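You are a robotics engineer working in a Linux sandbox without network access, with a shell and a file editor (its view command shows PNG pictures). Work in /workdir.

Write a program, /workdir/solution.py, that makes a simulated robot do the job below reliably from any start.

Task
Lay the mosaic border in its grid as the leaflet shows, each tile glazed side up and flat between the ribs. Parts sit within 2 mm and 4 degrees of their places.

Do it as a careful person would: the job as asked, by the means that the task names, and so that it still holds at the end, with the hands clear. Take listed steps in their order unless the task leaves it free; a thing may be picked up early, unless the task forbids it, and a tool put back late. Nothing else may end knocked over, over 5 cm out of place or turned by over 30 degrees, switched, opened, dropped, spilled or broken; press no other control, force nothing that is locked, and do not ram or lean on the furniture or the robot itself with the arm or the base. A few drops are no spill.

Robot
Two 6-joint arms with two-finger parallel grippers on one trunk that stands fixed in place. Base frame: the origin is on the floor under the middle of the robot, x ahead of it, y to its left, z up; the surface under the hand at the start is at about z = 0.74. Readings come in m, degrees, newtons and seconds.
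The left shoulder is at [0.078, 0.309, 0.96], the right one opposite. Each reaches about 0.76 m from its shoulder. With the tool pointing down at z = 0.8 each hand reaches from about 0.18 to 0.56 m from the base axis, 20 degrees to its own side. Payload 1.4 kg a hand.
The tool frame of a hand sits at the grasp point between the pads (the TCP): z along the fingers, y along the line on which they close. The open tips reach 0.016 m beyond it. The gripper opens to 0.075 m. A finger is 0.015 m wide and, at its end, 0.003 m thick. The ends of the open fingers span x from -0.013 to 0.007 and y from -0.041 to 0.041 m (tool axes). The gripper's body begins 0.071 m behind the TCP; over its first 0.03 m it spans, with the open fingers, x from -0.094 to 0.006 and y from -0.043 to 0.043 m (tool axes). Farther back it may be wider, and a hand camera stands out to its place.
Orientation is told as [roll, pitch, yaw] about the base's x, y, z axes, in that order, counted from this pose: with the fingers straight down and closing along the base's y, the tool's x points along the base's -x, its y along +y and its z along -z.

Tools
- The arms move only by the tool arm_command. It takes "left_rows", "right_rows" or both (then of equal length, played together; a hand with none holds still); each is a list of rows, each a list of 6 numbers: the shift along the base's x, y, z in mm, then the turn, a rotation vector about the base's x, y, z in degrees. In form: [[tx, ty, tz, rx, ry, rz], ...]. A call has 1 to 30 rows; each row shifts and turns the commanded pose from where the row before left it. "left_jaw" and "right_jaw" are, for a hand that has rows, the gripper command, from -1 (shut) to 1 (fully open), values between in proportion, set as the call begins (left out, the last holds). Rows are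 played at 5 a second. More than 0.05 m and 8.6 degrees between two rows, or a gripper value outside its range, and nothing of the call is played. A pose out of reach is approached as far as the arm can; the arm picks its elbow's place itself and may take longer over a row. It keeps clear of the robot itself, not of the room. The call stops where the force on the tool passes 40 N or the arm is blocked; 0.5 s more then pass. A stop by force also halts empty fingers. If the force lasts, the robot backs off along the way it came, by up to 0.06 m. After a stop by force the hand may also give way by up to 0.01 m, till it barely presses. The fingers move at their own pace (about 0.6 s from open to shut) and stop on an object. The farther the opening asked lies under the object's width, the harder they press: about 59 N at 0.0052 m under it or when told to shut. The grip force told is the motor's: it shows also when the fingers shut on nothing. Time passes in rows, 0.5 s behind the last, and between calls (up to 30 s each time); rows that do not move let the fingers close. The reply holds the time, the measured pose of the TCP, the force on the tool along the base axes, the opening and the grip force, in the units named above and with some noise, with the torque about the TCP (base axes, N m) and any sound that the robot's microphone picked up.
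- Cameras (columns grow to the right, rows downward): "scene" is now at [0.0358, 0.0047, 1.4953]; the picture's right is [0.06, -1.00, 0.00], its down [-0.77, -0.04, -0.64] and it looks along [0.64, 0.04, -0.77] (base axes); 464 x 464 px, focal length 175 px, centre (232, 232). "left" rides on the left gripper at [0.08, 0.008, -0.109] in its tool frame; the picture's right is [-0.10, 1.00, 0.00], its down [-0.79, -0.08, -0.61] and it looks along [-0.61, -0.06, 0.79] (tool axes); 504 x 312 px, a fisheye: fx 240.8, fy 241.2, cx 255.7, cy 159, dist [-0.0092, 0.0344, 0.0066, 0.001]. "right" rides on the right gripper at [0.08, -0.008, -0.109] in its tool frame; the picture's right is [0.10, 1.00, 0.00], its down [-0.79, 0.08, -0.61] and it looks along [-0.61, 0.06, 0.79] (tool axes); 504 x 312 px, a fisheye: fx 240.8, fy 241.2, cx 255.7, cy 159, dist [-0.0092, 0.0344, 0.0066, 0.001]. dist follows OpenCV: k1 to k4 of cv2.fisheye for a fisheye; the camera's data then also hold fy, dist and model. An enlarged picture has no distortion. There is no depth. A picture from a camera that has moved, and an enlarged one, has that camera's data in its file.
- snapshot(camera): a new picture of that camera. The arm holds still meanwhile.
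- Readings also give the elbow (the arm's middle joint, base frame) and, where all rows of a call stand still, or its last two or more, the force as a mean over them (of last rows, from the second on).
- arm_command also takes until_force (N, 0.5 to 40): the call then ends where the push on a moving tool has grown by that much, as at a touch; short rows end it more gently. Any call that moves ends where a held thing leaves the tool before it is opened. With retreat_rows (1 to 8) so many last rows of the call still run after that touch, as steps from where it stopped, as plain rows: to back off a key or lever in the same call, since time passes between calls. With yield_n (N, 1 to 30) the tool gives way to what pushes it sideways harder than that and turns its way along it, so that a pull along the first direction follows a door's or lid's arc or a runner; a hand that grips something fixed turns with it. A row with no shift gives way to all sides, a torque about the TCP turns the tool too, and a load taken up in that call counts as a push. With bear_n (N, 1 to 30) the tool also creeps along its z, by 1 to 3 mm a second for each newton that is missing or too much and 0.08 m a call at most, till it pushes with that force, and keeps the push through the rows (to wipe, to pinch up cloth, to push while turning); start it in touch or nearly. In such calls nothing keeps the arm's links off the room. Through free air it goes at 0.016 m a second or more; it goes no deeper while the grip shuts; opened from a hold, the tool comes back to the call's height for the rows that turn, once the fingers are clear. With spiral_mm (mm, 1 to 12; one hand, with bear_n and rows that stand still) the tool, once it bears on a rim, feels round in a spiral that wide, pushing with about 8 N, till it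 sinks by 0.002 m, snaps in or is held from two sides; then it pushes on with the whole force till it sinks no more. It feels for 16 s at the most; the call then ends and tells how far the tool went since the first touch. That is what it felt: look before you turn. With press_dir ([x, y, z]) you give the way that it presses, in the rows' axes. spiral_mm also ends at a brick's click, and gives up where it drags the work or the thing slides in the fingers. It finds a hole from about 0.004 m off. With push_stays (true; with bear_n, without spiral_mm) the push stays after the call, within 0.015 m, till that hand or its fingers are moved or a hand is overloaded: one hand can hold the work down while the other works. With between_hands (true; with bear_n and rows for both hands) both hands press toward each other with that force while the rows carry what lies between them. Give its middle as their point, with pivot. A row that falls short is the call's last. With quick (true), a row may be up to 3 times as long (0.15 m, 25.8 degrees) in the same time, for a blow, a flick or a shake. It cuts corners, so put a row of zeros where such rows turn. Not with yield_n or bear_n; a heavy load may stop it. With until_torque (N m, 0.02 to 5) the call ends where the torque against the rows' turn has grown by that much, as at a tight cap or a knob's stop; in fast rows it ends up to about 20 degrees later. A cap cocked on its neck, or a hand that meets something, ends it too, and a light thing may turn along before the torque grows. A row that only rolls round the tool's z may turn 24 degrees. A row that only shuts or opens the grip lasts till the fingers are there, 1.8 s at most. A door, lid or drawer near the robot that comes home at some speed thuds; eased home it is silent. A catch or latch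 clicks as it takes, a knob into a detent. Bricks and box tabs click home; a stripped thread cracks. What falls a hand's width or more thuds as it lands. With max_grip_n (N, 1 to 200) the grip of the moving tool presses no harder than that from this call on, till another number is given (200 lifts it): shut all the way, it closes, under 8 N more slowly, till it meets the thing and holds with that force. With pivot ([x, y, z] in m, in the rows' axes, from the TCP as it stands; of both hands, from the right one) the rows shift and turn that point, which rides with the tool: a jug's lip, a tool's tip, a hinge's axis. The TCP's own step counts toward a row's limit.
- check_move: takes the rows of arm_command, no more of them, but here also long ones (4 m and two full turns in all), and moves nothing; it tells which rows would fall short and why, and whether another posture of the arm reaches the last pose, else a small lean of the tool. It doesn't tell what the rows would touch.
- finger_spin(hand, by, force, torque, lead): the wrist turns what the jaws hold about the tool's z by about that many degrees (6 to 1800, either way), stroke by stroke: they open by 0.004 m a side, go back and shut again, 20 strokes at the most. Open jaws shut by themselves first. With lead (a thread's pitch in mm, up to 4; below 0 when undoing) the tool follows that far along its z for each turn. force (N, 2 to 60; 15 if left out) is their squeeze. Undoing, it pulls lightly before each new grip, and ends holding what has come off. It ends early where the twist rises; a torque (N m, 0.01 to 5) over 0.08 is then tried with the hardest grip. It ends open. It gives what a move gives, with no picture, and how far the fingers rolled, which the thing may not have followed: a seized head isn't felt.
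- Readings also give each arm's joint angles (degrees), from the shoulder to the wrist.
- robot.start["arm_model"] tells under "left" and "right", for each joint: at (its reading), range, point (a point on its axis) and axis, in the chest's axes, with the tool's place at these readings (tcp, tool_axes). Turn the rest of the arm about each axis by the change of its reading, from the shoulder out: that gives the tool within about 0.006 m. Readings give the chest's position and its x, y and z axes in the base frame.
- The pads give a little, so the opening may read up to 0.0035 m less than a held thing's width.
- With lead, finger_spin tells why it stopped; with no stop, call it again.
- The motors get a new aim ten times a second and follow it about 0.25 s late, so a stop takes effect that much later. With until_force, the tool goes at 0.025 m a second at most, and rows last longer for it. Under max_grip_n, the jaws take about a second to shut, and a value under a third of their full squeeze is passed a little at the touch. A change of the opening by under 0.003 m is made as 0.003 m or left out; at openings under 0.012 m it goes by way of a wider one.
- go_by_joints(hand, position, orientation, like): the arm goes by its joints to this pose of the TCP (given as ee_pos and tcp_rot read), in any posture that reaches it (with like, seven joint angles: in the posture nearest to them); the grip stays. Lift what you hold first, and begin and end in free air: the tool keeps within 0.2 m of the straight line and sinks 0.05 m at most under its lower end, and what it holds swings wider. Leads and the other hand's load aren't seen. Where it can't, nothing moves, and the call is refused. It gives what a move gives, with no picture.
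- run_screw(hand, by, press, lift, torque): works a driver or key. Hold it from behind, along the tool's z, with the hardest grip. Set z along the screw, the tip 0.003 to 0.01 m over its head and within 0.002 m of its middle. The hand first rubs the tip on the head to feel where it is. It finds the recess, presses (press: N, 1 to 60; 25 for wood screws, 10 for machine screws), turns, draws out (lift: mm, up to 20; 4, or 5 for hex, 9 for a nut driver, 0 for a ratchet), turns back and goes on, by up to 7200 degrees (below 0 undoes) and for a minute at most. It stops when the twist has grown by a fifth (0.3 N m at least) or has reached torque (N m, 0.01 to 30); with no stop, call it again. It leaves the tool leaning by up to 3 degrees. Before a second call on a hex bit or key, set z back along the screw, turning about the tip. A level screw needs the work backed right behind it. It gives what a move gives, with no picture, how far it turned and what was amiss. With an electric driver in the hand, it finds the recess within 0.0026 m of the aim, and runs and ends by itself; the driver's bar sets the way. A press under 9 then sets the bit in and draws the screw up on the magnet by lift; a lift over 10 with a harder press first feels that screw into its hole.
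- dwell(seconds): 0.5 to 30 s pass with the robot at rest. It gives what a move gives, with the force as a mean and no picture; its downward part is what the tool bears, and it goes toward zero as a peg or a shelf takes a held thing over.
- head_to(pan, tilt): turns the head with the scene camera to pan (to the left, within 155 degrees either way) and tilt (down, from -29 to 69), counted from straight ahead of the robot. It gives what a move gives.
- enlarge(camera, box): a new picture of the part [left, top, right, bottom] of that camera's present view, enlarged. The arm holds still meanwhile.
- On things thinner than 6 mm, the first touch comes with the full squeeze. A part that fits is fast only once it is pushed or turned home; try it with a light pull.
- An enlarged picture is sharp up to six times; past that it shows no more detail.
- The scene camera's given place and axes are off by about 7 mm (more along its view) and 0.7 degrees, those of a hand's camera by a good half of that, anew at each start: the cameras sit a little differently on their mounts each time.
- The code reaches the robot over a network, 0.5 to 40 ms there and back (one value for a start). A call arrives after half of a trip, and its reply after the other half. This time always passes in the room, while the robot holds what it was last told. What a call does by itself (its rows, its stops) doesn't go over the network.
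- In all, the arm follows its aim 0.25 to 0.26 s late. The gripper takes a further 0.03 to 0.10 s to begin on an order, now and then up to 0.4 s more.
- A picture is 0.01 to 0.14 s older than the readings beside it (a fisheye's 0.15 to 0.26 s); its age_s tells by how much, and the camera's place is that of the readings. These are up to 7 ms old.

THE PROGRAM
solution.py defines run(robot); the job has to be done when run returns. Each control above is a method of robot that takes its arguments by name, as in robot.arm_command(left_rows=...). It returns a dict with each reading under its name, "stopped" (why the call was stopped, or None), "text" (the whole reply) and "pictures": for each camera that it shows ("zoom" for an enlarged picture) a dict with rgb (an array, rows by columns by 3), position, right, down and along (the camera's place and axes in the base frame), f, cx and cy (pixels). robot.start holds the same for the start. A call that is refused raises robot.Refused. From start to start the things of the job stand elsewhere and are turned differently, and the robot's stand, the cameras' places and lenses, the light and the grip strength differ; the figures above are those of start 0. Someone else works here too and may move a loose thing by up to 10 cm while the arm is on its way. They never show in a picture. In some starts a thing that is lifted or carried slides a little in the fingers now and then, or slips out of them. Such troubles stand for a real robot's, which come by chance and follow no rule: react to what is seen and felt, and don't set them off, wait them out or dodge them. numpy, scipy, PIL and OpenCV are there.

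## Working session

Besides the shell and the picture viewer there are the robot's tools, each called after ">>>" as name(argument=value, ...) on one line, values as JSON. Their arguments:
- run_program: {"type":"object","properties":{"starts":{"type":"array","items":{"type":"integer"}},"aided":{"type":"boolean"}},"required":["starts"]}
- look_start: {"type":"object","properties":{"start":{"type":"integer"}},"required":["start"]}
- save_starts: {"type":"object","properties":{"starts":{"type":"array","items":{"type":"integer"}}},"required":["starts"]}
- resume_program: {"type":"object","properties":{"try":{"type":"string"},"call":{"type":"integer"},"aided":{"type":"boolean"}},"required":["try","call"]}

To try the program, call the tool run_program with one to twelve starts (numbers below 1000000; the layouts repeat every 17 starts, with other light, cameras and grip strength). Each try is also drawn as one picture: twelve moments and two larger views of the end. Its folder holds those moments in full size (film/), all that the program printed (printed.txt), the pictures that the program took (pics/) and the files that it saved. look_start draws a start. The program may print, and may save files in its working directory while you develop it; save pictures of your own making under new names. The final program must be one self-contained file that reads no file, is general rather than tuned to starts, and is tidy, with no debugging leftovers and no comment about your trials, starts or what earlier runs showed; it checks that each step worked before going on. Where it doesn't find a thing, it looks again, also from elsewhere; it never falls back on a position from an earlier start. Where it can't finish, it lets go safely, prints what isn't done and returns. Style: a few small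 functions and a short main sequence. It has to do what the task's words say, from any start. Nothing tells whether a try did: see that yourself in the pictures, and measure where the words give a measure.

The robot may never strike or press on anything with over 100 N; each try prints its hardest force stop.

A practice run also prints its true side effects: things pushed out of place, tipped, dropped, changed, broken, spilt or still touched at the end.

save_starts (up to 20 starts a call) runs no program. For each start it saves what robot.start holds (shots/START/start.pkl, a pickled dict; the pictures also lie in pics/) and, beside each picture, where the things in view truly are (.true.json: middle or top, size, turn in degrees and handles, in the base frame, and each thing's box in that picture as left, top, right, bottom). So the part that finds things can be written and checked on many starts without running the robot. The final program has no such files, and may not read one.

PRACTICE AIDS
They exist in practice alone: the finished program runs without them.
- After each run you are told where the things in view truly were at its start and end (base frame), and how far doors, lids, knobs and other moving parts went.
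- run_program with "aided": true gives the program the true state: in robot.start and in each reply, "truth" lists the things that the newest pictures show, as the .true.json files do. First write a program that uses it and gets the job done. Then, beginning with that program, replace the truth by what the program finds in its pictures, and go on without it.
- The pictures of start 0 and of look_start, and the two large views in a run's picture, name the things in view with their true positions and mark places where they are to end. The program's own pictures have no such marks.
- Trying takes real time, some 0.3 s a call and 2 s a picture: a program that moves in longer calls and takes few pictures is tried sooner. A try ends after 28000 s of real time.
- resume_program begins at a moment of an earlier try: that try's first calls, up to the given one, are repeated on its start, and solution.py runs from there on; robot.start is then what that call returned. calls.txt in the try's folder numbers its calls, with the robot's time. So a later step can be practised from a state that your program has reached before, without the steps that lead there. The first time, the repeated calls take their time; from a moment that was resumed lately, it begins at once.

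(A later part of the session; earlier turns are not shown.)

View /workdir/pics/m.png

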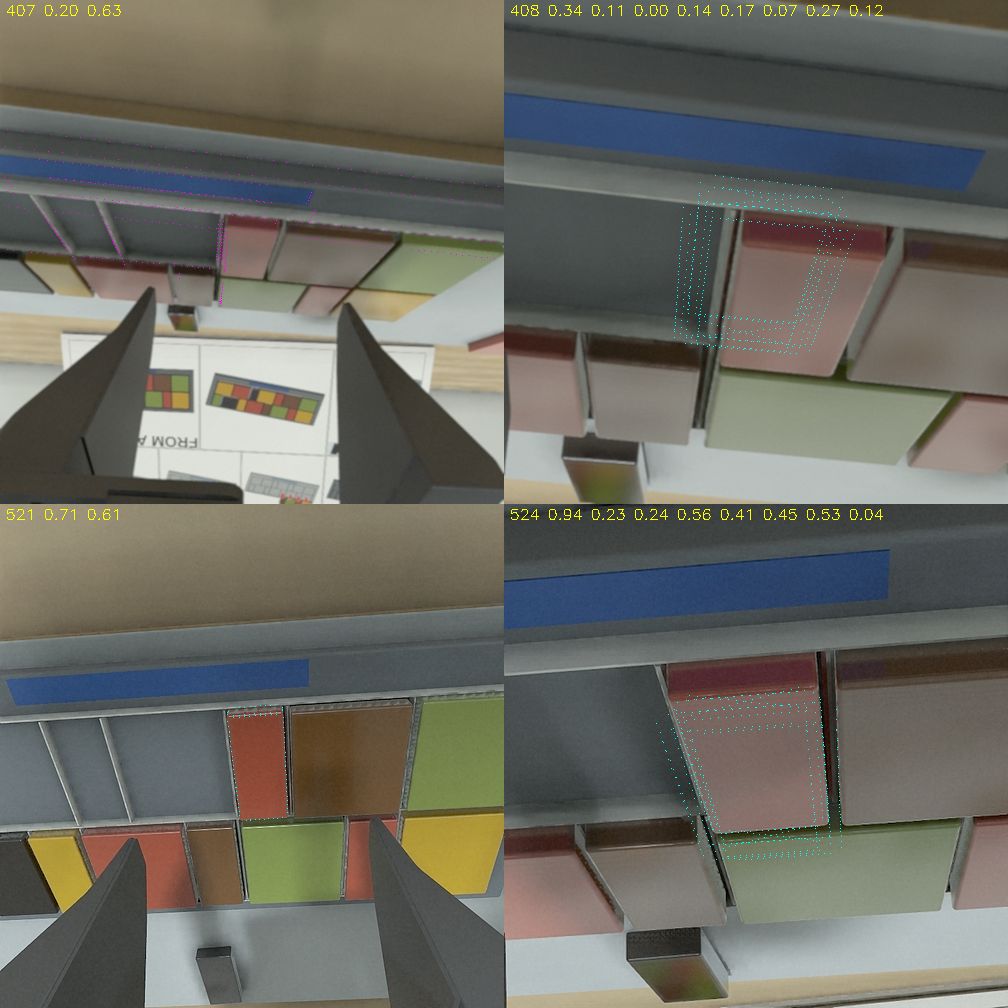

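```bash
cd /workdir; wc -l dev/p*.py; cat dev/p1_core.py
```

```text
  536 dev/p1_core.py
   82 dev/p2_find.py
  257 dev/p3_bench.py
   64 dev/p4_plan.py
  224 dev/p5_act.py
   17 dev/probe1.py
 1180 total
"""Lay the mosaic border in its grid, as the leaflet shows.

Lengths are in mm, angles in degrees, and poses are 4 x 4 matrices. The hand
cameras do the measuring: they learn each arm's error from the grid's ribs and
then guide every pick and every placement.
"""
from collections import Counter, namedtuple
from dataclasses import dataclass, replace
from itertools import product

import cv2
import numpy as np
from scipy.ndimage import map_coordinates
from scipy.optimize import least_squares
from scipy.spatial.transform import Rotation

inv = np.linalg.inv
UP = np.array([0.0, 0.0, 1.0])

# The kit. The grid's frame lies in the middle of its ribs, on the cells' floor.
PITCH = 51.0
RIB_SECTION = np.array([(-0.9, 0), (-0.9, 3.3), (-0.5, 4.6), (0.5, 4.6), (0.9, 3.3), (0.9, 0)])
RIB_HEIGHT = 4.6
STRIPE_MIDDLE, STRIPE_SIZE = np.array([-61, 0, 0.2]), np.array([10, 120, 0])
PLATE_MIDDLE, PLATE_SIZE = (-3.4, 0, -5), np.array([129.6, 332, 10])
ROWS = {PITCH / 2: (2, 1, 2, 1, 2, 1, 2, 1), -PITCH / 2: (2, 2, 1, 2, 1, 2, 2)}  # widths in half pitches
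SIZES = {'narrow': np.array([48, 22.5, 10]), 'square': np.array([48, 48, 10])}
ROUNDING, OUTLINE = 1.0, 0.7  # the edges' radius, and how much of it shows the glaze's colour
GLAZES = {'red': 8, 'brown': 21, 'yellow': 34, 'green': 51}  # hues; the fifth glaze is black
PLATE_GREY = 90  # each camera's colours are scaled to show the plate in this grey


# ---------------------------------------------------------------- geometry

def pose(place=(0, 0, 0), yaw=0.0, lean=0.0):
    """A frame at place, turned about the vertical; lean swings its lower end forward."""
    T = np.eye(4)
    T[:3, :3] = Rotation.from_euler('yz', [-lean, yaw], degrees=True).as_matrix()
    T[:3, 3] = place
    return T


def twist(x):
    """The pose (or poses) given by a shift and a rotation vector."""
    x = np.asarray(x, float)
    T = np.zeros(x.shape[:-1] + (4, 4))
    T[..., :3, :3] = Rotation.from_rotvec(x[..., 3:], degrees=True).as_matrix()
    T[..., :3, 3], T[..., 3, 3] = x[..., :3], 1
    return T


def untwist(T):
    return np.r_[T[:3, 3], Rotation.from_matrix(T[:3, :3]).as_rotvec(degrees=True)]


def gap(A, B):
    """The shift and turn from A to B, along the outer axes."""
    return np.r_[B[:3, 3] - A[:3, 3], Rotation.from_matrix(B[:3, :3] @ A[:3, :3].T).as_rotvec(degrees=True)]


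def moved(T, x):
    """T after a shift and a turn about its own origin, along the outer axes."""
    M = twist(np.r_[x, np.zeros(6 - len(x))])
    M[:3, :3], M[:3, 3] = M[:3, :3] @ T[:3, :3], M[:3, 3] + T[:3, 3]
    return M


def apply(T, points):
    return np.asarray(points) @ T[..., :3, :3].swapaxes(-1, -2) + (T[..., None, :3, 3] if T.ndim > 2 else T[:3, 3])


def heading(T):
    return np.degrees(np.arctan2(-T[0, 1], T[1, 1]))


def slant(T):
    return np.degrees(np.arccos(min(1, T[2, 2])))


def level(T, height=None):
    """T made level, and put at this height if one is given."""
    return pose((*T[:2, 3], T[2, 3] if height is None else height), heading(T))


def apart(A, B):
    return np.linalg.norm(A[:2, 3] - B[:2, 3])


def unit(v):
    return v / (np.linalg.norm(v, axis=-1, keepdims=True) + 1e-12)


def corners(size):
    return np.array([(x, y, z) for x in (-.5, .5) for y in (-.5, .5) for z in (-.5, .5)]) * size


def clearance(points, boxes):
    """The least distance from any of the points to any of the boxes."""
    return min(np.linalg.norm(np.maximum(abs(apply(inv(box), points)) - size / 2, 0), axis=1).min() for box, size in boxes)


def hidden_by(box, size, eye, points):
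    """Which points a box (or each of several) hides from the eye."""
    eye, points = apply(inv(box), [eye]), apply(inv(box), points)
    ray = points - eye + 1e-9
    a, b = (-size / 2 - eye) / ray, (size / 2 - eye) / ray
    enter, leave = np.minimum(a, b).max(-1), np.maximum(a, b).min(-1)
    return (enter < leave) & (enter < 1) & (leave > 0)


def lattice(x, y, count):
    """Level points that fill a rectangle with these half sides."""
    return np.array(list(product(np.linspace(-x, x, count), np.linspace(-y, y, count), [0])))


def evolve(score, spread, widths, count):
    """The best of many random tries within spread. Each round scatters the best ones by that share of it."""
    rng = np.random.default_rng(0)
    tries = rng.normal(size=(count, len(spread))) * spread
    for width in widths:
        best = tries[np.argsort(-score(tries, width))[:count // 40]]
        tries = best[rng.integers(len(best), size=count)] + rng.normal(size=tries.shape) * spread * width
        tries[:len(best)] = best
    return best[0]


def grid_cells():
    """Each cell's shape and the pose of a tile seated in it, in the leaflet's order."""
    cells = []
    for x, widths in ROWS.items():
        for width, end in zip(widths, np.cumsum(widths)):
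            y = (6 - end + width / 2) * PITCH / 2
            cells.append(('narrow' if width == 1 else 'square', pose((x, y, 5))))
    return cells


CELLS = grid_cells()


# ---------------------------------------------------------------- edge models
# An edge model gives, for an eye in the thing's frame, rows of: a point on a
# visible edge (3), the edge's direction (3), the way to its brighter side if
# that is known (3), and a weight.

def edge_rows(points, along, bright=(0, 0, 0), weight=1.0):
    count = len(points)
    return np.c_[points, np.broadcast_to(along, (count, 3)), np.broadcast_to(bright, (count, 3)),
                 np.broadcast_to(weight, count)]


def box_edges(size, eye, step=2.0):
    """The outline of a dark box with a light underside, and the gleam along its near upper edges."""
    rows, axes = [], np.eye(3)
    for k in range(3):
        i, j = (k + 1) % 3, (k + 2) % 3
        run = np.linspace(-1, 1, max(2, int(size[k] / step) - 2))[:, None] * (size[k] / 2 - 3) * axes[k]
        for a in (-axes[i], axes[i]):
            for b in (-axes[j], axes[j]):
                core = (a + b) * (size / 2 - ROUNDING)
                sight = unit((eye - core) * (1 - axes[k]))
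                out = np.cross(axes[k], sight)
                facing = sorted((sight @ a, sight @ b))
                if facing[0] > 0.25 and core[2] > 0:
                    gleam = core + ROUNDING * unit(sight + 0.6 * UP) + run
                    rows += [edge_rows(gleam + 0.35 * way, axes[k], -way, 0.25) for way in (out, -out)]
                elif facing[0] <= 0.25 < facing[1]:
                    out = out * np.sign(out @ (a + b))
                    rows.append(edge_rows(core + OUTLINE * out + run, axes[k], out * (core[2] < 0)))
    return np.concatenate(rows)


def top_edges(size, eye):
    """The rim of a tile's top at a grazing look, where the top shines brighter than the near side."""
    rows = []
    for k, side in product((0, 1), (-1, 1)):
        out, along = side * np.eye(3)[k], np.eye(3)[1 - k]
        run = np.linspace(-1, 1, 16)[:, None] * (size[1 - k] / 2 - 2.5) * along
        near = (eye - out * size / 2) @ out > 60
        rows.append(edge_rows((out + UP) * (size / 2 - ROUNDING + OUTLINE) + run, along, UP * near, 0.2 if k else 1))
    return np.concatenate(rows)


def rib_lines(step=3.0):
    """Points along the foot of all ribs, away from their crossings, and the ribs' directions."""
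    crossings = {x: (6 - np.r_[0, np.cumsum(widths)]) * PITCH / 2 for x, widths in ROWS.items()}
    lines = [(x + dx, y, 0, 1, 0, 0) for x, ys in crossings.items() for y in ys for dx in np.arange(-18, 21, step)]
    for x in (-PITCH, 0, PITCH):
        near = np.concatenate([ys for row, ys in crossings.items() if abs(row - x) < PITCH])
        lines += [(x, y, 0, 0, 1, 0) for y in np.arange(-150, 151, step) if abs(near - y).min() > 4]
    return np.array(lines)[:, :3], np.array(lines)[:, 3:]


RIB_POINTS, RIB_WAYS = rib_lines()


def grid_edges(eye):
    """The outlines of the light ribs, of the dark plate and of its stripe."""
    across = np.cross(RIB_WAYS, UP)
    section = RIB_POINTS[:, None] + across[:, None] * RIB_SECTION[:, :1] + UP * RIB_SECTION[:, 1:]
    slope = ((section - eye) * across[:, None]).sum(2) / (eye[2] - section[..., 2])
    rows = []
    for outermost, inward in ((slope.argmin(1), across), (slope.argmax(1), -across)):
        points = section[np.arange(len(section)), outermost]
        crisp = (points[:, 2] > 0) | (abs(slope[:, 0]) < 0.3)
        rows.append(edge_rows(points, RIB_WAYS, inward)[crisp])
    plate = box_edges(PLATE_SIZE + 0.6, eye - PLATE_MIDDLE, step=5)
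    plate = plate[(plate[:, 9] == 1) & (plate[:, 5] == 0)]
    outward = plate[:, :3] * (1 - plate[:, 3:6]) * (1, 1, 0)
    rows.append(edge_rows(plate[:, :3] + PLATE_MIDDLE, plate[:, 3:6], unit(outward), 0.3))
    for along, across, count, weight in (((0, 1, 0), (1, 0, 0), 30, 1), ((1, 0, 0), (0, 1, 0), 5, 3)):
        run = np.linspace(-0.35, 0.35, count)[:, None] * along
        rows += [edge_rows(STRIPE_MIDDLE + STRIPE_SIZE * (run + np.multiply(across, side)), along, weight=weight)
                 for side in (-0.5, 0.5)]
    return np.concatenate(rows)


# ---------------------------------------------------------------- pictures

class View:
    """An enlarged (pinhole) picture. Poses given to its methods are in the hand's frame."""

    def __init__(self, picture, mount, fingers, gains=1):
        self.rgb = (picture['rgb'] * gains).astype(np.float32)
        self.tone = np.sqrt(cv2.GaussianBlur(self.rgb, (0, 0), 0.8) + 8)
        self.f, self.centre = picture['f'], np.array([picture['cx'], picture['cy']]) - 0.5
        self.eye, self.to_camera = mount[:3, 3], inv(mount)
        self.free = np.zeros(self.rgb.shape[:2], np.uint8)
        self.free[4:-4, 4:-4] = 1
        for hull in fingers:
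            cv2.fillConvexPoly(self.free, cv2.convexHull(self.pixels(np.eye(4), hull).round().astype(np.int32)), 0)

    def pixels(self, T, points):
        seen = apply(self.to_camera @ T, points)
        return seen[..., :2] / np.maximum(seen[..., 2:], 5) * self.f + self.centre

    @staticmethod
    def at(image, pixels):
        """The image's values at pixels given in an array of any shape; zero outside of it."""
        where = [pixels[..., 1], pixels[..., 0]]
        if image.ndim == 2:
            return map_coordinates(image, where, order=1)
        return np.stack([map_coordinates(image[..., c], where, order=1) for c in range(image.shape[2])], -1)

    def overhead(self, plane, step=2, extent=280):
        """The picture redrawn on the x-y plane of a pose: the points, their tones, and which of them show."""
        points = np.mgrid[-extent:extent:step, -extent:extent:step, :1].transpose(3, 1, 2, 0)[0].astype(float)
        pixels = self.pixels(plane, points)
        return points, self.at(self.tone, pixels), self.at(self.free, pixels) > 0

    def colours(self, T, points):
        return self.at(self.rgb, self.pixels(T, points))

    def fingertip(self, guess):
        """The pixel of a fingertip near guess: the middle of the topmost sharp outline there."""
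        scale, (u, v) = self.scale(np.eye(4), [guess]), self.pixels(np.eye(4), guess)
        red = np.log(cv2.GaussianBlur(self.rgb[..., 0], (0, 0), 1.5) + 10)
        rows, columns = np.indices(red.shape)
        sharpness = np.hypot(*np.gradient(red)) * (abs(columns - u) < 11 * scale) * (abs(rows - v) < 14 * scale)
        sharp = sharpness > 0.45 * np.percentile(sharpness[sharpness > 0], 99)
        weight = sharpness * sharp * np.clip(rows[sharp].min() + 1.2 * scale - rows, 0, 1)
        return np.array([np.average(columns, weights=weight), np.average(rows, weights=weight)])

    def edges(self, T, model, screens=()):
        """The model's edges that show at T, with their pixels and normals there."""
        rows = model(apply(inv(T), self.eye))
        shown = self.at(self.free, self.pixels(T, rows[:, :3])) > 0
        for box, size in screens:
            shown &= ~hidden_by(box, size, self.eye, apply(T, rows[:, :3]))
        rows = rows[shown]
        spot = self.pixels(T, rows[:, :3])
        normal = unit(self.pixels(T, rows[:, :3] + rows[:, 3:6]) - spot)[:, ::-1] * (-1, 1)
        flip = ((self.pixels(T, rows[:, :3] + rows[:, 6:9]) - spot) * normal).sum(1) < 0
        return rows, spot, np.where(flip[:, None], -normal, normal)

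    def scale(self, T, points):
        """Pixels per mm at these points."""
        return self.f / max(30, np.median(apply(self.to_camera @ T, points)[:, 2]))

    def edge_energy(self, blur):
        """Per pixel, the direction of edges (as a tensor) with their strength levelled, blurred."""
        dx, dy = (cv2.Sobel(self.tone, cv2.CV_32F, *order) / 8 for order in ((1, 0), (0, 1)))
        xx, xy, yy = (cv2.GaussianBlur(v.sum(2), (0, 0), 1) for v in (dx * dx, dx * dy, dy * dy))
        tensor = np.dstack([xx - yy, 2 * xy]) * (self.free / (xx + yy + 0.02))[..., None]
        return cv2.GaussianBlur(tensor, (0, 0), max(blur, 0.5))

    def search(self, T, model, spread, screens=()):
        """The pose near T, within spread (its own axes), whose edges best follow the picture's."""
        rows, _, _ = self.edges(T, model, screens)
        if len(rows) < 12:
            return T
        rows, extent = rows[::1 + len(rows) // 150], max(spread[:2])

        def score(tries, width):
            poses = T @ twist(tries)
            spot = self.pixels(poses, rows[:, :3])
            way = unit(self.pixels(poses, rows[:, :3] + rows[:, 3:6]) - spot)
            energy = self.at(self.edge_energy(width * extent * self.scale(T, rows[:, :3])), spot)
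            follows = energy[..., 0] * (way[..., 1] ** 2 - way[..., 0] ** 2) - energy[..., 1] * 2 * way.prod(-1)
            total = follows @ rows[:, 9]
            return total / max(total.max(), 1e-6) - 0.004 * ((tries / spread) ** 2).sum(1)

        return T @ twist(evolve(score, spread, np.geomspace(max(extent / 3, 0.8), 0.4, 5) / extent, 1500))

    def find_edges(self, rows, spot, normal, reach):
        """How far along its normal each edge lies, within reach pixels, and how clear it is."""
        steps = np.arange(-reach - 1, reach + 1.1, 0.5)
        sideways = normal[:, None, None, ::-1] * (-1, 1) * np.array([-3, -1.5, 0, 1.5, 3])[:, None]
        probes = spot[:, None, None] + normal[:, None, None] * steps[:, None, None] + sideways
        profile = self.at(self.tone, probes).mean(2)
        rise, steps = profile[:, 4:] - profile[:, :-4], steps[2:-2]
        contrast = np.sqrt(1.5 * rise.mean(2) ** 2 + 12 * rise.var(2))
        strength = np.where(rows[:, 6:9].any(1)[:, None], rise[..., 2] * 1.7, contrast)
        strength = strength * (self.at(self.free, probes[:, 2:-2, 2]) > 0)
        i, k = np.arange(len(rows)), (strength * np.exp(-0.7 * (steps / reach) ** 2)).argmax(1)
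        k = np.clip(k, 1, len(steps) - 2)
        before, top, after = strength[i, k - 1], strength[i, k], strength[i, k + 1]
        offset = steps[k] + 0.25 * np.clip((before - after) / np.minimum(before - 2 * top + after, -1e-6), -1, 1)
        return offset, np.clip(top / 0.25 - 0.5, 0, 1) * (top >= np.maximum(before, after))

    def fit(self, T, model, prior, spread, screens=(), reaches=(2, 1.2, 0.8, 0.5)):
        """Refine T on the edges, held toward prior by spread. Returns it and the share of edges that are met."""
        stiffness = np.diag(np.asarray(spread, float) ** -2)
        for reach in reaches:
            rows, spot, normal = self.edges(T, model, screens)
            if len(rows) < 12:
                return T, 0.0
            reach = max(2, round(reach * self.scale(T, rows[:, :3])))
            offset, clarity = self.find_edges(rows, spot, normal, reach)
            found = spot + normal * offset[:, None]
            for soft in (0.6 * reach, 0.4 * reach, 0.3 * reach):
                nudged = T @ twist(np.r_[np.zeros((1, 6)), np.eye(6) * 0.01])
                miss = ((self.pixels(nudged, rows[:, :3]) - found) * normal).sum(2)
                slope, miss = (miss[1:] - miss[0]) * 100, miss[0]
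                weight = 0.5 * rows[:, 9] * clarity / (1 + (miss / max(soft, 0.8)) ** 2) ** 2
                information = (slope * weight) @ slope.T + stiffness
                T = T @ twist(-np.linalg.solve(information, slope @ (weight * miss) + stiffness @ untwist(inv(prior) @ T)))
        return T, np.average(clarity * (abs(miss) < 1.3), weights=rows[:, 9])

    def locate(self, model, prior, spread, screens=()):
        """The best pose within spread of prior, and the share of its edges that are met."""
        starts = prior, self.search(prior, model, spread, screens)
        return max((self.fit(start, model, prior, spread, screens) for start in starts), key=lambda fit: fit[1])


# ---------------------------------------------------------------- arms

# The hand's frame lies between the fingertips, at their corner on the camera's
# side. With the fingers straight down at no yaw, its axes are the base's.
HAND_IN_TOOL = twist((7, 0, 16, 0, 180, 0))
FINGER = np.array([(-0.5, -0.6, -0.5), (11, -0.6, -0.5), (-0.5, 3.5, -0.5), (11, 3.5, -0.5), (-0.5, 11, 25),
                   (38, -0.6, 25), (-0.5, -0.6, 25)])
KNUCKLE = np.array([(-0.5, -0.6, 25), (-0.5, 11, 25), (38, -0.6, 25), (-2, 38, 62), (-2, -0.6, 62), (100, -0.6, 62),
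                    (100, 38, 62)])
BODY = corners(np.array([104, 150, 30])) + (50, 0, 96)
TIP_MARK = np.array([0.0, 1.6, 1.55])
MAX_OPENING = 75.0
CAMERA_BACK, TRUNK_FRONT = (-87, 0, 150), 178.0
# What may be amiss with an arm: its joints' zeros, their give under load, the hand's seat and the base's place.
ERROR_SPREAD = np.r_[4, 1, 1, 3, 3, 3, [0.15] * 6, [0.7] * 3, [0.4] * 3, [20] * 3]
PLAY = np.array([1.0, 1.0, 1.0, 0.2, 0.2, 0.2])


class Arm:
    """One arm with its camera. Poses are true ones, as far as its error has been learnt."""

    def __init__(self, robot, side):
        self.robot, self.side, self.sign = robot, side, 1 if side == 'left' else -1
        model, self.camera = robot.start['arm_model'][side], robot.start['pictures'][side]
        self.used = [i for i, axis in enumerate(model['axis']) if any(axis)]
        self.zero, self.limits, axes, points = (np.array(model[key])[self.used] for key in ('at', 'range', 'axis', 'point'))
        self.note(robot.start)
        self.axes, self.rest = unit(axes), self.read
        self.points = (points - model['tcp'] + robot.start[side + '_ee_pos']) * 1000
        self.command = self.read
        seen_from = np.eye(4)
        seen_from[:3, :3] = Rotation.from_matrix(np.c_[self.camera['right'], self.camera['down'], self.camera['along']]).as_matrix()
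        seen_from[:3, 3] = np.multiply(self.camera['position'], 1000)
        self.mount, self.gains = inv(self.read) @ seen_from, np.ones(3)
        self.error, self.doubt = np.zeros(len(ERROR_SPREAD)), np.diag(ERROR_SPREAD ** 2)

    def note(self, reply):
        tool = pose(np.multiply(reply[self.side + '_ee_pos'], 1000))
        tool[:3, :3] = Rotation.from_euler('xyz', reply[self.side + '_tcp_rot'], degrees=True).as_matrix() * (-1, 1, -1)
        self.read = tool @ HAND_IN_TOOL
        self.angles = np.array(reply[self.side + '_joint angles'])[self.used]
        self.opening = reply[self.side + '_gripper_width'] * 1000

    def chain(self, angles):
        """The hand's pose as the motors reckon it at these angles, and its Jacobian."""
        turns = twist(np.c_[np.zeros((6, 3)), self.axes * (angles - self.zero)[:, None]])
        T, axes, points = np.eye(4), [], []
        for turn, axis, point in zip(turns, self.axes, self.points):
            axes.append(T[:3, :3] @ axis)
            points.append(apply(T, point))
            turn[:3, 3] = point - turn[:3, :3] @ point
            T = T @ turn
        T = T @ self.rest
        return T, np.c_[np.radians(np.cross(axes, T[:3, 3] - points)), axes].T

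    def true_chain(self, angles, error=None):
        error = self.error if error is None else error
        jacobian = self.chain(angles)[1]
        T = self.chain(angles + error[:6] + error[6:12] * jacobian[2])[0]
        return pose(error[18:]) @ T @ twist(error[12:18]), jacobian

    def solve(self, target, chain=None, start=(0, 45, 80, 45, 90, 0)):
        """The joint angles for a pose, or None if it is out of reach."""
        angles = np.array(start, float)
        for _ in range(25):
            T, jacobian = (chain or self.true_chain)(angles)
            miss = gap(T, target)
            if abs(miss).max() < 0.01:
                return angles
            step = np.linalg.solve(jacobian.T @ jacobian + 1e-4 * np.eye(6), jacobian.T @ miss)
            angles = np.clip(angles + step / max(1, abs(step).max() / 25), *self.limits.T)
        return None

    def reaches(self, target, elbow=38):
        """Whether the pose is reached with the elbow still bent this far, all joints off their stops and the trunk clear."""
        solutions = (self.solve(moved(target, (0, 0, height))) for height in (40, 0))
        return all(q is not None and q[2] > elbow and (abs(q[:, None] - self.limits) > 6).all()
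                   and apply(self.chain(q)[0], CAMERA_BACK)[0] > TRUNK_FRONT for q in solutions)

    def where(self, error=None):
        angles = self.solve(self.read, self.chain, self.angles)
        return self.true_chain(self.angles if angles is None else angles, error)[0]

    def outlook(self):
        """How the hand's true pose depends on the error, and the covariance that results."""
        here = self.where()
        slope = np.array([gap(here, self.where(self.error + 0.01 * e)) for e in np.eye(len(self.error))]).T * 100
        return slope, slope @ self.doubt @ slope.T + np.diag(PLAY ** 2)

    def learn(self, seen):
        """Improve the error from a true pose of the hand."""
        before = self.error
        for _ in range(2):
            slope, covariance = self.outlook()
            gain = self.doubt @ slope.T @ inv(covariance)
            self.error = before + gain @ (gap(self.where(), seen) + slope @ (self.error - before))
        self.doubt = self.doubt - gain @ slope @ self.doubt

    def follow(self, path, speed=30, turn=6, rest=1, **options):
        """Command the hand through poses as the motors reckon them; speed and turn are per row."""
        rows, tool = [], inv(HAND_IN_TOOL)
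        for point in path:
            step = gap(self.command @ tool, point @ tool)
            count = int(max(np.linalg.norm(step[:3]) / speed, np.linalg.norm(step[3:]) / turn)) + 1
            rows += [(step / count).tolist()] * count
            self.command = point
        rows += [[0.0] * 6] * rest
        for i in range(0, len(rows), 30):
            reply = self.robot.arm_command(**{self.side + '_rows': rows[i:i + 30]}, **options)
            self.note(reply)
            if reply['stopped'] or (path and 'out of reach' in reply['text']):
                self.command = self.read
                raise Trouble(reply['stopped'] or f'the {self.side} arm fell short')

    def aim(self, target):
        angles = self.solve(target)
        if angles is None:
            raise Trouble(f'a pose is out of the {self.side} arm\'s reach')
        return angles

    def go(self, *targets, **options):
        self.follow([self.chain(self.aim(target))[0] for target in targets], **options)

    def shift(self, step, **options):
        self.follow([moved(self.command, step)], **options)

    def jaws(self, opening, **options):
        self.follow([], rest=4, **{self.side + '_jaw': float(np.clip(2 * opening / MAX_OPENING - 1, -1, 1))}, **options)

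    def settle(self, target, lift=10):
        """Come down on a pose with every joint running the same way as each time before."""
        low, high = self.aim(target), self.aim(moved(target, (0, 0, lift)))
        back = high - 0.8 * np.where(abs(low - high) > 0.05, np.sign(low - high), 1)
        self.follow([self.chain(angles)[0] for angles in (high, back, back, high, low)], speed=6, rest=2)

    def touch_down(self):
        """Lower the hand until it stays behind its command, resting on something with a few newtons."""
        slack = self.read[2, 3] - self.command[2, 3]
        for step in (6, 3, 3, 3, 3, 3, 3, 3, 3):
            self.shift((0, 0, -step), speed=2, rest=2)
            DEBUG and print('   touch', self.read[2, 3] - self.command[2, 3] - slack)
            if self.read[2, 3] - self.command[2, 3] - slack > 2.8:
                return
        raise Trouble(f'the {self.side} hand felt nothing under it')

    def steer(self, target, measure, tolerance, hover):
        """Bring the hand to the pose that measure() gives in the hand's frame; it is expected near target."""
        landings = 0
        for _ in range(12):
            self.settle(moved(target, (0, 0, hover)))
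            here = self.where()
            miss = gap(here, here @ measure()) + (0, 0, hover, 0, 0, 0)
            DEBUG and print('   steer', hover, miss)
            if not hover and (abs(miss) < np.multiply(tolerance, 0.85 + 0.15 * landings)).all():
                return
            landings += not hover
            target = moved(target, miss * (0.6 if landings > 1 else 1))
            hover *= abs(miss).max() > 5
        raise Trouble(f'the {self.side} hand did not come to rest where it should')

    def find_fingers(self):
        """Correct the camera's seat from the fingertips, seen at two openings. Tells whether they agreed."""
        sightings = []
        for opening in (30, 70):
            self.jaws(opening)
            view = self.look((0, 0, 0), 22)
            marks = (TIP_MARK + (0, self.opening / 2, 0)) * [(1, 1, 1), (1, -1, 1)]
            sightings.append((view, marks, np.array([view.fingertip(mark) for mark in marks])))

        def miss(x):
            return np.r_[np.ravel([view.pixels(twist(x), marks) - seen for view, marks, seen in sightings]), x[3:] / 2]

        best = least_squares(miss, np.zeros(6))
        DEBUG and print(self.side, best.x, abs(best.fun).max())
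        if abs(best.fun).max() < 1.2:
            self.mount = inv(twist(best.x)) @ self.mount
        return abs(best.fun).max() < 1.2

    def look(self, point, half_angle):
        """An enlarged picture round a point given in the hand's frame."""
        x, y, z = apply(inv(self.mount), point)
        off_axis = np.hypot(x, y) + 1e-9
        middle = self.camera['f'] * np.arctan2(off_axis, z) * np.array([x, y]) / off_axis + (self.camera['cx'], self.camera['cy'])
        half = self.camera['f'] * np.radians(half_angle)
        middle = np.clip(middle, half, np.array(self.camera['rgb'].shape[1::-1]) - half)
        reply = self.robot.enlarge(camera=self.side, box=np.r_[middle - half, middle + half].tolist())
        fingers = [(hull + (0, self.opening / 2, 0)) * (1, side, 1) for hull in (FINGER, KNUCKLE) for side in (-1, 1)]
        return View(reply['pictures']['zoom'], self.mount, fingers + [BODY], self.gains)


class Trouble(Exception):
    """A step did not work."""
```

```bash
cd /workdir; cat dev/p2_find.py
```

```text
# ---------------------------------------------------------------- finding things

def grid_guesses(view, plane):
    """Poses of the grid that a blue stripe on this plane would stand for."""
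    points, tone, shown = view.overhead(plane, extent=400)
    blue = np.log((tone[..., 2] + 1) / (tone[..., 0] + 1))
    count, labels = cv2.connectedComponents((shown & (blue > np.percentile(blue[shown], 99.9) - 0.25)).astype(np.uint8))
    for label in range(1, count):
        blob = points[labels == label]
        if len(blob) > 100:
            spreads, axes = np.linalg.eigh(np.cov(blob[:, :2].T))
            if 0.7 < np.sqrt(12 * spreads[1]) / STRIPE_SIZE[1] < 1.3:
                yaw = np.degrees(np.arctan(-axes[0, 1] / axes[1, 1]))
                yield plane @ pose(blob.mean(0), yaw) @ pose(-STRIPE_MIDDLE)


def tile_guesses(view, plane, step=2):
    """Shapes and poses of tile-sized patches on this plane that stand out on all sides, and how clearly, best first."""
    points, tone, shown = view.overhead(plane, step, 200)
    tone = np.log(tone + 1)
    coloured = cv2.blur(tone[..., :2].max(2) - tone[..., 2], (7, 7)) > 0.3
    offsets = np.mgrid[-48:49:step, -48:49:step, :1].transpose(3, 1, 2, 0)[0]
    scores, kinds = [], [(shape, yaw) for shape, turn in (('narrow', 180), ('square', 90)) for yaw in range(0, turn, 6)]

    def weigh(image, kernel):
        return cv2.filter2D(image.astype(np.float32), -1, kernel * 1.0, borderType=cv2.BORDER_CONSTANT)

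    for shape, yaw in kinds:
        local = apply(pose(yaw=-yaw), offsets)[..., :2]
        beyond, contrasts = abs(local) - SIZES[shape][:2] / 2, []
        for k, sign in ((0, 1), (0, -1), (1, 1), (1, -1)):
            side = (beyond[..., 1 - k] < -1) & (sign * local[..., k] > 0)
            outer, inner = side & (abs(beyond[..., k] - 7) < 3), side & (abs(beyond[..., k] + 4) < 4)
            rise = weigh(tone, outer / outer.sum() - inner / inner.sum())
            # A glaze is vivid, or else darker than what lies round it.
            contrasts.append((abs(rise[..., 2]) + 3 * rise.std(2)) * np.where(coloured | (rise.mean(2) > 0), 1, -1))
        scores.append(0.4 * np.min(contrasts, 0) + 0.6 * np.mean(contrasts, 0))
    best = np.max(scores, 0) * (cv2.distanceTransform(shown.astype(np.uint8), cv2.DIST_L2, 5) * step > 36)
    while best.max() > 0.27:
        peak = np.unravel_index(best.argmax(), best.shape)
        shape, yaw = kinds[np.argmax([score[peak] for score in scores])]
        yield shape, plane @ pose(points[peak], yaw), best.max()
        best[np.linalg.norm(points - points[peak], axis=2) < 30] = 0


def patch(size):
    """Points spread over the middle of a tile's top."""
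    return (lattice(0.3, 0.25, 7) + UP / 2) * size


def glazes(colours):
    """The name of the glaze for each colour; it is empty for a grey as light as the plate's."""
    red, green, blue = np.transpose(colours)
    hue = np.degrees(np.arctan2(green - blue, red - blue))
    vivid = np.array(list(GLAZES))[abs(np.subtract.outer(hue, list(GLAZES.values()))).argmin(-1)]
    return np.where(blue < 0.63 * np.maximum(red, green), vivid, np.where(green < 0.75 * PLATE_GREY, 'black', ''))


def glaze(samples):
    return str(glazes(np.median(samples, 0)))


def read_pattern(view):
    """The cells' colours in the leaflet's plan of the mosaic, or None if no such plan is clearly seen."""
    rgb = cv2.GaussianBlur(view.rgb, (0, 0), 0.8)
    paper = cv2.GaussianBlur(cv2.morphologyEx(rgb[..., 2], cv2.MORPH_CLOSE, np.ones((91, 91))), (0, 0), 5) + 1
    rgb = rgb / paper[..., None]
    printed = cv2.morphologyEx((rgb.min(2) < 0.6).astype(np.uint8), cv2.MORPH_OPEN, np.ones((5, 5)))
    plate = (corners(PLATE_SIZE)[[0, 2, 6, 4]] + PLATE_MIDDLE)[:, :2].astype(np.float32)
    patches = [apply(cell, patch(SIZES[shape])) for shape, cell in CELLS] + [STRIPE_MIDDLE + patch(STRIPE_SIZE)]
    for outline in cv2.findContours(printed, cv2.RETR_LIST, cv2.CHAIN_APPROX_NONE)[0]:
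        quad = cv2.approxPolyDP(cv2.convexHull(outline), 0.03 * cv2.arcLength(outline, True), True)[:, 0]
        if len(quad) == 4 and cv2.contourArea(quad) > 2500:
            quad = quad[np.argsort(np.arctan2(*(quad - quad.mean(0)).T[::-1]))].astype(np.float32)
            pixels = cv2.perspectiveTransform(np.array(patches)[..., :2], cv2.getPerspectiveTransform(plate, quad))
            *cells, stripe = view.at(rgb, pixels)
            even = np.std(cells, 1).max(1).mean() < 0.045
            if even and np.median(stripe[:, 2] - 1.3 * stripe[:, 0]) > 0 and view.at(view.free, pixels).all():
                return [glaze(samples) for samples in cells]
    return None
```

```bash
cd /workdir; cat dev/p3_bench.py
```

```text
# ---------------------------------------------------------------- the bench

TABLE_HEIGHT = 740.0
MAT_TOP, TABLE_TOP = -10.0, -19.0  # heights over the cells' floor
MAT_MIDDLE, MAT_SIZE = (42, 0, -14.5), np.array([236, 680, 9])
MAT_BACK = 160.0  # behind this the leaflet stands, whose print must not be taken for tiles
ROUND_THE_GRID = [(-40, 260), (40, 260), (120, 260), (120, 80), (120, -80), (120, -260), (40, -260), (-40, -260)]
EVERYWHERE = [(x, y) for x in range(-180, 151, 55) for y in range(-400, 401, 160)]


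@dataclass(eq=False)
class Tile:
    kind: tuple  # its shape and colour
    pose: np.ndarray
    clarity: float = 1.0
    stray: bool = False  # it lies aslant, on the grid or on another tile

    @property
    def size(self):
        return SIZES[self.kind[0]]

    def edges(self, eye):
        return box_edges(self.size, eye)

    def rim(self, eye):
        return top_edges(self.size, eye)


class Bench:
    """What is known of the grid and the tiles, and the two arms that take turns over them."""

    def __init__(self, robot):
        self.arms = [Arm(robot, side) for side in ('left', 'right')]
        self.out = list(self.arms)  # the arms that are not parked
        self.grid = self.mat = pose((450, 0, TABLE_HEIGHT - TABLE_TOP))
        self.grid_moved = False
        self.loose, self.laid, self.held = [], {}, None  # a held tile's pose is in the hand's frame

    def seat(self, cell):
        return self.grid @ CELLS[cell][1]

    def boxes(self, hand=np.eye(4)):
        """The loose and the laid tiles as boxes, in a hand's frame."""
        tiles = [(tile.pose, tile.size) for tile in self.loose]
        tiles += [(self.seat(cell), tile.size) for cell, tile in self.laid.items()]
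        return [(inv(hand) @ place, size) for place, size in tiles]

    def obstacles(self, but=None):
        plate = self.grid @ pose(PLATE_MIDDLE + UP * RIB_HEIGHT / 2), PLATE_SIZE + UP * RIB_HEIGHT
        return [plate] + [box for box in self.boxes() if but is None or apart(box[0], but.pose) > 0]

    def supports(self, but=None):
        table = self.mat @ pose(UP * (TABLE_TOP - 10)), np.array([2000, 2000, 20])
        return [table, (self.mat @ pose(MAT_MIDDLE), MAT_SIZE), *self.obstacles(but)]

    def resting(self, size, places):
        """The poses in which a tile comes to rest at these places (x, y, yaw), on whatever lies there."""
        flat, feet = twist(np.insert(places, [2, 2, 2], 0, axis=1)), lattice(*size[:2] / 2, 8)
        points = apply(flat, 0.93 * feet).reshape(-1, 3)
        ground = [(abs(apply(inv(box), points)) < extent / 2 + 1.5)[:, :2].all(1) * (box[2, 3] + extent[2] / 2)
                  for box, extent in self.supports()]
        slopes = lattice(0.6, 0.6, 13)
        heights = (np.max(ground, 0).reshape(len(flat), 1, -1) - slopes @ feet.T).max(2)
        pitch, roll, zero = np.degrees(np.arcsin(slopes[heights.argmin(1)])).T
        return flat @ twist(np.c_[zero, zero, heights.min(1) + size[2] / 2, roll, -pitch, zero])

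    def room(self, points):
        """How far the points are from the grid and the tiles, seen from above."""
        return clearance(points, [(box, size + 60 * UP) for box, size in self.obstacles()])

    def overlaps(self, tile):
        return self.room(apply(tile.pose, patch(tile.size) * (1.6, 1.9, 0))) == 0

    def rise(self, arm):
        """Lift a hand straight up, clear of all tiles; a tile is carried low. Returns that height."""
        height = self.grid[2, 3] + (32 if self.held and not self.held.stray else 45)
        climb = height - arm.where()[2, 3] + arm.read[2, 3] - arm.command[2, 3]
        if climb > 2:
            arm.shift(climb * UP, speed=12)
        return height

    def park(self, arm):
        self.rise(arm)
        arm.go(pose((280, arm.sign * 430, TABLE_HEIGHT + 160)))
        self.out.remove(arm)

    def travel(self, arm, target, **options):
        """Take an arm to a pose by a way above all tiles, with the other arm parked."""
        for other in [other for other in self.out if other is not arm]:
            self.park(other)
        self.out = [arm]
        arm.go(moved(target, UP * max(0, self.rise(arm) - target[2, 3])), target, **options)

    def reach(self, spot, distance, leans=range(0, 41, 5), yaws=(0, 35)):
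        """The arm and the pose that point at a spot from this distance, with a lean early in the list; or two Nones."""
        ways = [(5 * rank + yaw / 2 + 12 * (arm not in self.out), arm, pose(spot, -arm.sign * yaw, lean) @ pose(UP * distance))
                for rank, lean in enumerate(leans) for yaw in yaws for arm in self.arms]
        ways.sort(key=lambda way: way[0])
        return next(((arm, target) for _, arm, target in ways if arm.reaches(target)), (None, None))

    def look_at(self, spot, distance=143, half_angle=30, **options):
        """Look at a spot past the open fingers. Returns the arm and its view, or two Nones."""
        arm, target = self.reach(spot, distance, **options)
        if arm is None:
            return None, None
        self.travel(arm, target @ pose((-9, 0, 0)), rest=2)
        if arm.opening < 70:
            arm.jaws(MAX_OPENING)
        return arm, arm.look((0, 0, -distance), half_angle)

    def sight(self, arm, view, spread=2.0, screens=()):
        """The hand's true pose, from the grid in its view."""
        hand = arm.where()
        grid, share = view.locate(grid_edges, inv(hand) @ self.grid, spread * np.array([1, 1, 1, 0.2, 0.2, 0.2]),
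                                  self.boxes(hand) + list(screens))
        DEBUG and print('   grid', gap(hand, self.grid @ inv(grid)), round(share, 2))
        if share < 0.4:
            self.grid_moved = True
            raise Trouble('the grid is not where it was')
        return self.grid @ inv(grid)

    def find_grid(self, arm):
        """Look from several places until the grid shows. Returns its pose in the hand's frame, and that view."""
        for x, y, lean in ((370, 60, 10), (380, 200, 10), (340, -30, 20), (300, 120, 5)):
            self.travel(arm, pose((x, arm.sign * y, TABLE_HEIGHT + 205), 0, lean), rest=2)
            view, hand = arm.look((0, 0, 0), 36), arm.where()
            for guess in grid_guesses(view, inv(hand) @ level(hand, self.grid[2, 3])):
                laid = [(guess @ CELLS[cell][1], tile.size) for cell, tile in self.laid.items()]
                grid, share = view.locate(grid_edges, guess, (6, 6, 10, 3, 3, 3), laid)
                DEBUG and print('   found grid', untwist(hand @ grid), round(share, 2))
                if share > 0.55:
                    return grid, view
        raise Trouble('the grid was not found')

    def follow_grid(self):
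        """Find the grid anew after it has been moved."""
        arm = self.out[0]
        grid, _ = self.find_grid(arm)
        self.grid, self.grid_moved = level(arm.where() @ grid, self.grid[2, 3]), False

    def calibrate(self, arm):
        """Learn how the arm's camera sits and sees colours, and how far the arm errs."""
        for x, y in ((240, 380), (280, 300), (300, 470)):
            self.travel(arm, pose((x, arm.sign * y, TABLE_HEIGHT + 110)), rest=2)
            if arm.find_fingers():
                break
        grid, view = self.find_grid(arm)
        arm.gains = PLATE_GREY / np.median(view.colours(grid, [cell[:3, 3] * (1, 1, 0) for _, cell in CELLS]), 0)
        if arm is self.arms[0]:
            self.grid = self.mat = level(arm.where() @ grid, self.grid[2, 3])
        arm.learn(self.grid @ inv(grid))
        for x, y, z, yaw, lean in ((-25, 130, 110, -20, 10), (-25, 20, 70, 10, 30), (5, 120, 50, 0, 15)):
            target = self.grid @ pose((x, arm.sign * y, z), arm.sign * yaw, lean)
            if arm.reaches(target):
                self.travel(arm, target, rest=2)
                arm.learn(self.sight(arm, arm.look((-10, 0, 0), 30), 4))

    def read_leaflet(self):
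        """The kind of tile that the leaflet behind the grid shows in each cell."""
        for distance in (220, 150):
            for y in (-60, 60, -180, 180):
                arm, view = self.look_at(apply(self.mat, (240, y, 50)), distance, 34, leans=range(45, 70, 5))
                colours = arm and read_pattern(view)
                if colours:
                    return [(shape, colour) for (shape, _), colour in zip(CELLS, colours)]
        raise Trouble('the leaflet could not be read')

    def scan(self, spot, **options):
        """Look at a spot on the mat's plane. Gives what look like tiles there, and the view with its hand's pose."""
        arm, view = self.look_at(apply(self.mat, (*spot, MAT_TOP)), **options)
        if arm:
            hand = arm.where()
            for shape, guess, clarity in tile_guesses(view, inv(hand) @ self.mat @ pose((*spot, MAT_TOP + 5))):
                colour = glaze(view.colours(guess, patch(SIZES[shape])))
                if colour and (inv(self.mat) @ hand @ guess)[0, 3] < MAT_BACK:
                    yield Tile((shape, colour), hand @ guess, clarity), view, hand

    def survey(self):
        """Note the tiles that lie round the grid."""
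        for spot in ROUND_THE_GRID:
            for tile, view, hand in self.scan(spot):
                rivals = [other for other in self.loose if apart(other.pose, tile.pose) < 34]
                if all(other.clarity < tile.clarity for other in rivals):
                    place, share = view.locate(tile.edges, inv(hand) @ tile.pose, (4, 4, 1.5, 0.3, 0.3, 6))
                    DEBUG and print('   scan', tile.kind, untwist(hand @ place)[[0, 1, 2, 5]], round(tile.clarity, 2), round(share, 2))
                    if share > 0.45:
                        tile.pose = level(hand @ place)
                        self.loose = [other for other in self.loose if other not in rivals] + [tile]

    def unexplained(self, view, hand, colour, points):
        """Which of the points neither a finger nor a known tile of this colour hides, and which of those show that colour."""
        shown = view.at(view.free, view.pixels(inv(hand), points)) > 0
        for tile, (box, size) in zip([*self.loose, *self.laid.values()], self.boxes()):
            if tile.kind[1] == colour:
                shown &= ~hidden_by(box, size + 9, apply(hand, view.eye), points)
        return shown, shown & (glazes(view.colours(inv(hand), points)) == colour)

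    def inspect(self, kind, glimpse, eye):
        """Look closely where a tile was glimpsed from eye. It may lie on anything; if it is there, note it."""
        ray = (eye - glimpse[:3, 3]) / (eye[2] - glimpse[2, 3])
        spot, tile = glimpse[:3, 3] + 5 * ray, Tile(kind, glimpse)
        arm, view = self.look_at(spot, 65, 26)
        if arm is None:
            return
        hand = arm.where()
        eye = apply(hand, view.eye)
        points = spot + 0.3 * (spot - eye) + lattice(75, 55, 36)
        shown, glazed = self.unexplained(view, hand, kind[1], points)

        def likeness(tries, _):
            covered = hidden_by(self.resting(tile.size, tries + (*spot[:2], 0)), tile.size, eye, points) & shown
            return (covered & glazed).sum(1) / ((covered | glazed).sum(1) + 20)

        starts = [self.resting(tile.size, [evolve(likeness, (14, 14, 60), (0.3, 0.2, 0.1, 0), 800) + (*spot[:2], 0)])[0]]
        on_table = moved(glimpse, (TABLE_TOP - MAT_TOP) * ray)  # there the hue may tell nothing
        if clearance([on_table[:3, 3]], self.supports()) > 1:
            starts.append(on_table)
        fits = [view.locate(tile.edges, inv(hand) @ start, (4, 4, 3, 6, 6, 5)) for start in starts]
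        place, share = max(fits, key=lambda fit: fit[1])
        tile.pose = hand @ place
        tile.stray = slant(tile.pose) > 4 or self.overlaps(tile)
        covered = hidden_by(tile.pose, tile.size, eye, points)
        DEBUG and print('INSPECT', kind, untwist(tile.pose), [round(float(f[1]), 2) for f in fits], round((covered & glazed).sum() / max(1, covered.sum()), 2), tile.stray, TRUTH(tile.pose))
        if share > 0.5 and (covered & glazed).sum() > 0.25 * covered.sum():
            self.loose.append(tile if tile.stray else replace(tile, pose=level(tile.pose)))

    def has(self, kind):
        return any(tile.kind == kind for tile in self.loose)

    def missing(self, kinds):
        return Counter(kinds) - Counter(tile.kind for tile in [*self.loose, *self.laid.values()])

    def search(self, kinds):
        """Look round, from the hand outward and then from another side, until all tiles of these kinds are known."""
        near = apply(inv(self.mat), self.out[0].where()[:3, 3])[:2]
        spots = sorted([near] + EVERYWHERE, key=lambda spot: np.linalg.norm(np.subtract(spot, near) * (2, 1)))
        for yaw, spot in product((0, 35), spots):
            if not self.missing(kinds):
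                return
            for tile, view, hand in self.scan(spot, yaws=[yaw]):
                for kind in sorted(self.missing(kinds), key=lambda kind: kind != tile.kind):
                    _, glazed = self.unexplained(view, hand, tile.kind[1], apply(tile.pose, patch(tile.size)))
                    DEBUG and print('   glimpse', tile.kind, untwist(tile.pose)[[0, 1, 5]], round(tile.clarity, 2), glazed.mean())
                    if kind[1] == tile.kind[1] and glazed.mean() > 0.25:
                        self.inspect(kind, tile.pose, apply(hand, view.eye))

    def review(self):
        """Look over the mosaic, and strike off the laid tiles whose cells show the bare plate."""
        for side in (-1, 1):
            arm, view = self.look_at(apply(self.grid, (0, 80 * side, 10)))
            for cell, tile in list(self.laid.items()):
                if arm and side * CELLS[cell][1][1, 3] >= 0:
                    DEBUG and print('   review', cell, tile.kind, np.median(view.colours(inv(arm.where()) @ self.seat(cell), patch(tile.size)), 0), glaze(view.colours(inv(arm.where()) @ self.seat(cell), patch(tile.size))))
                    if not glaze(view.colours(inv(arm.where()) @ self.seat(cell), patch(tile.size))):
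                        del self.laid[cell]
```

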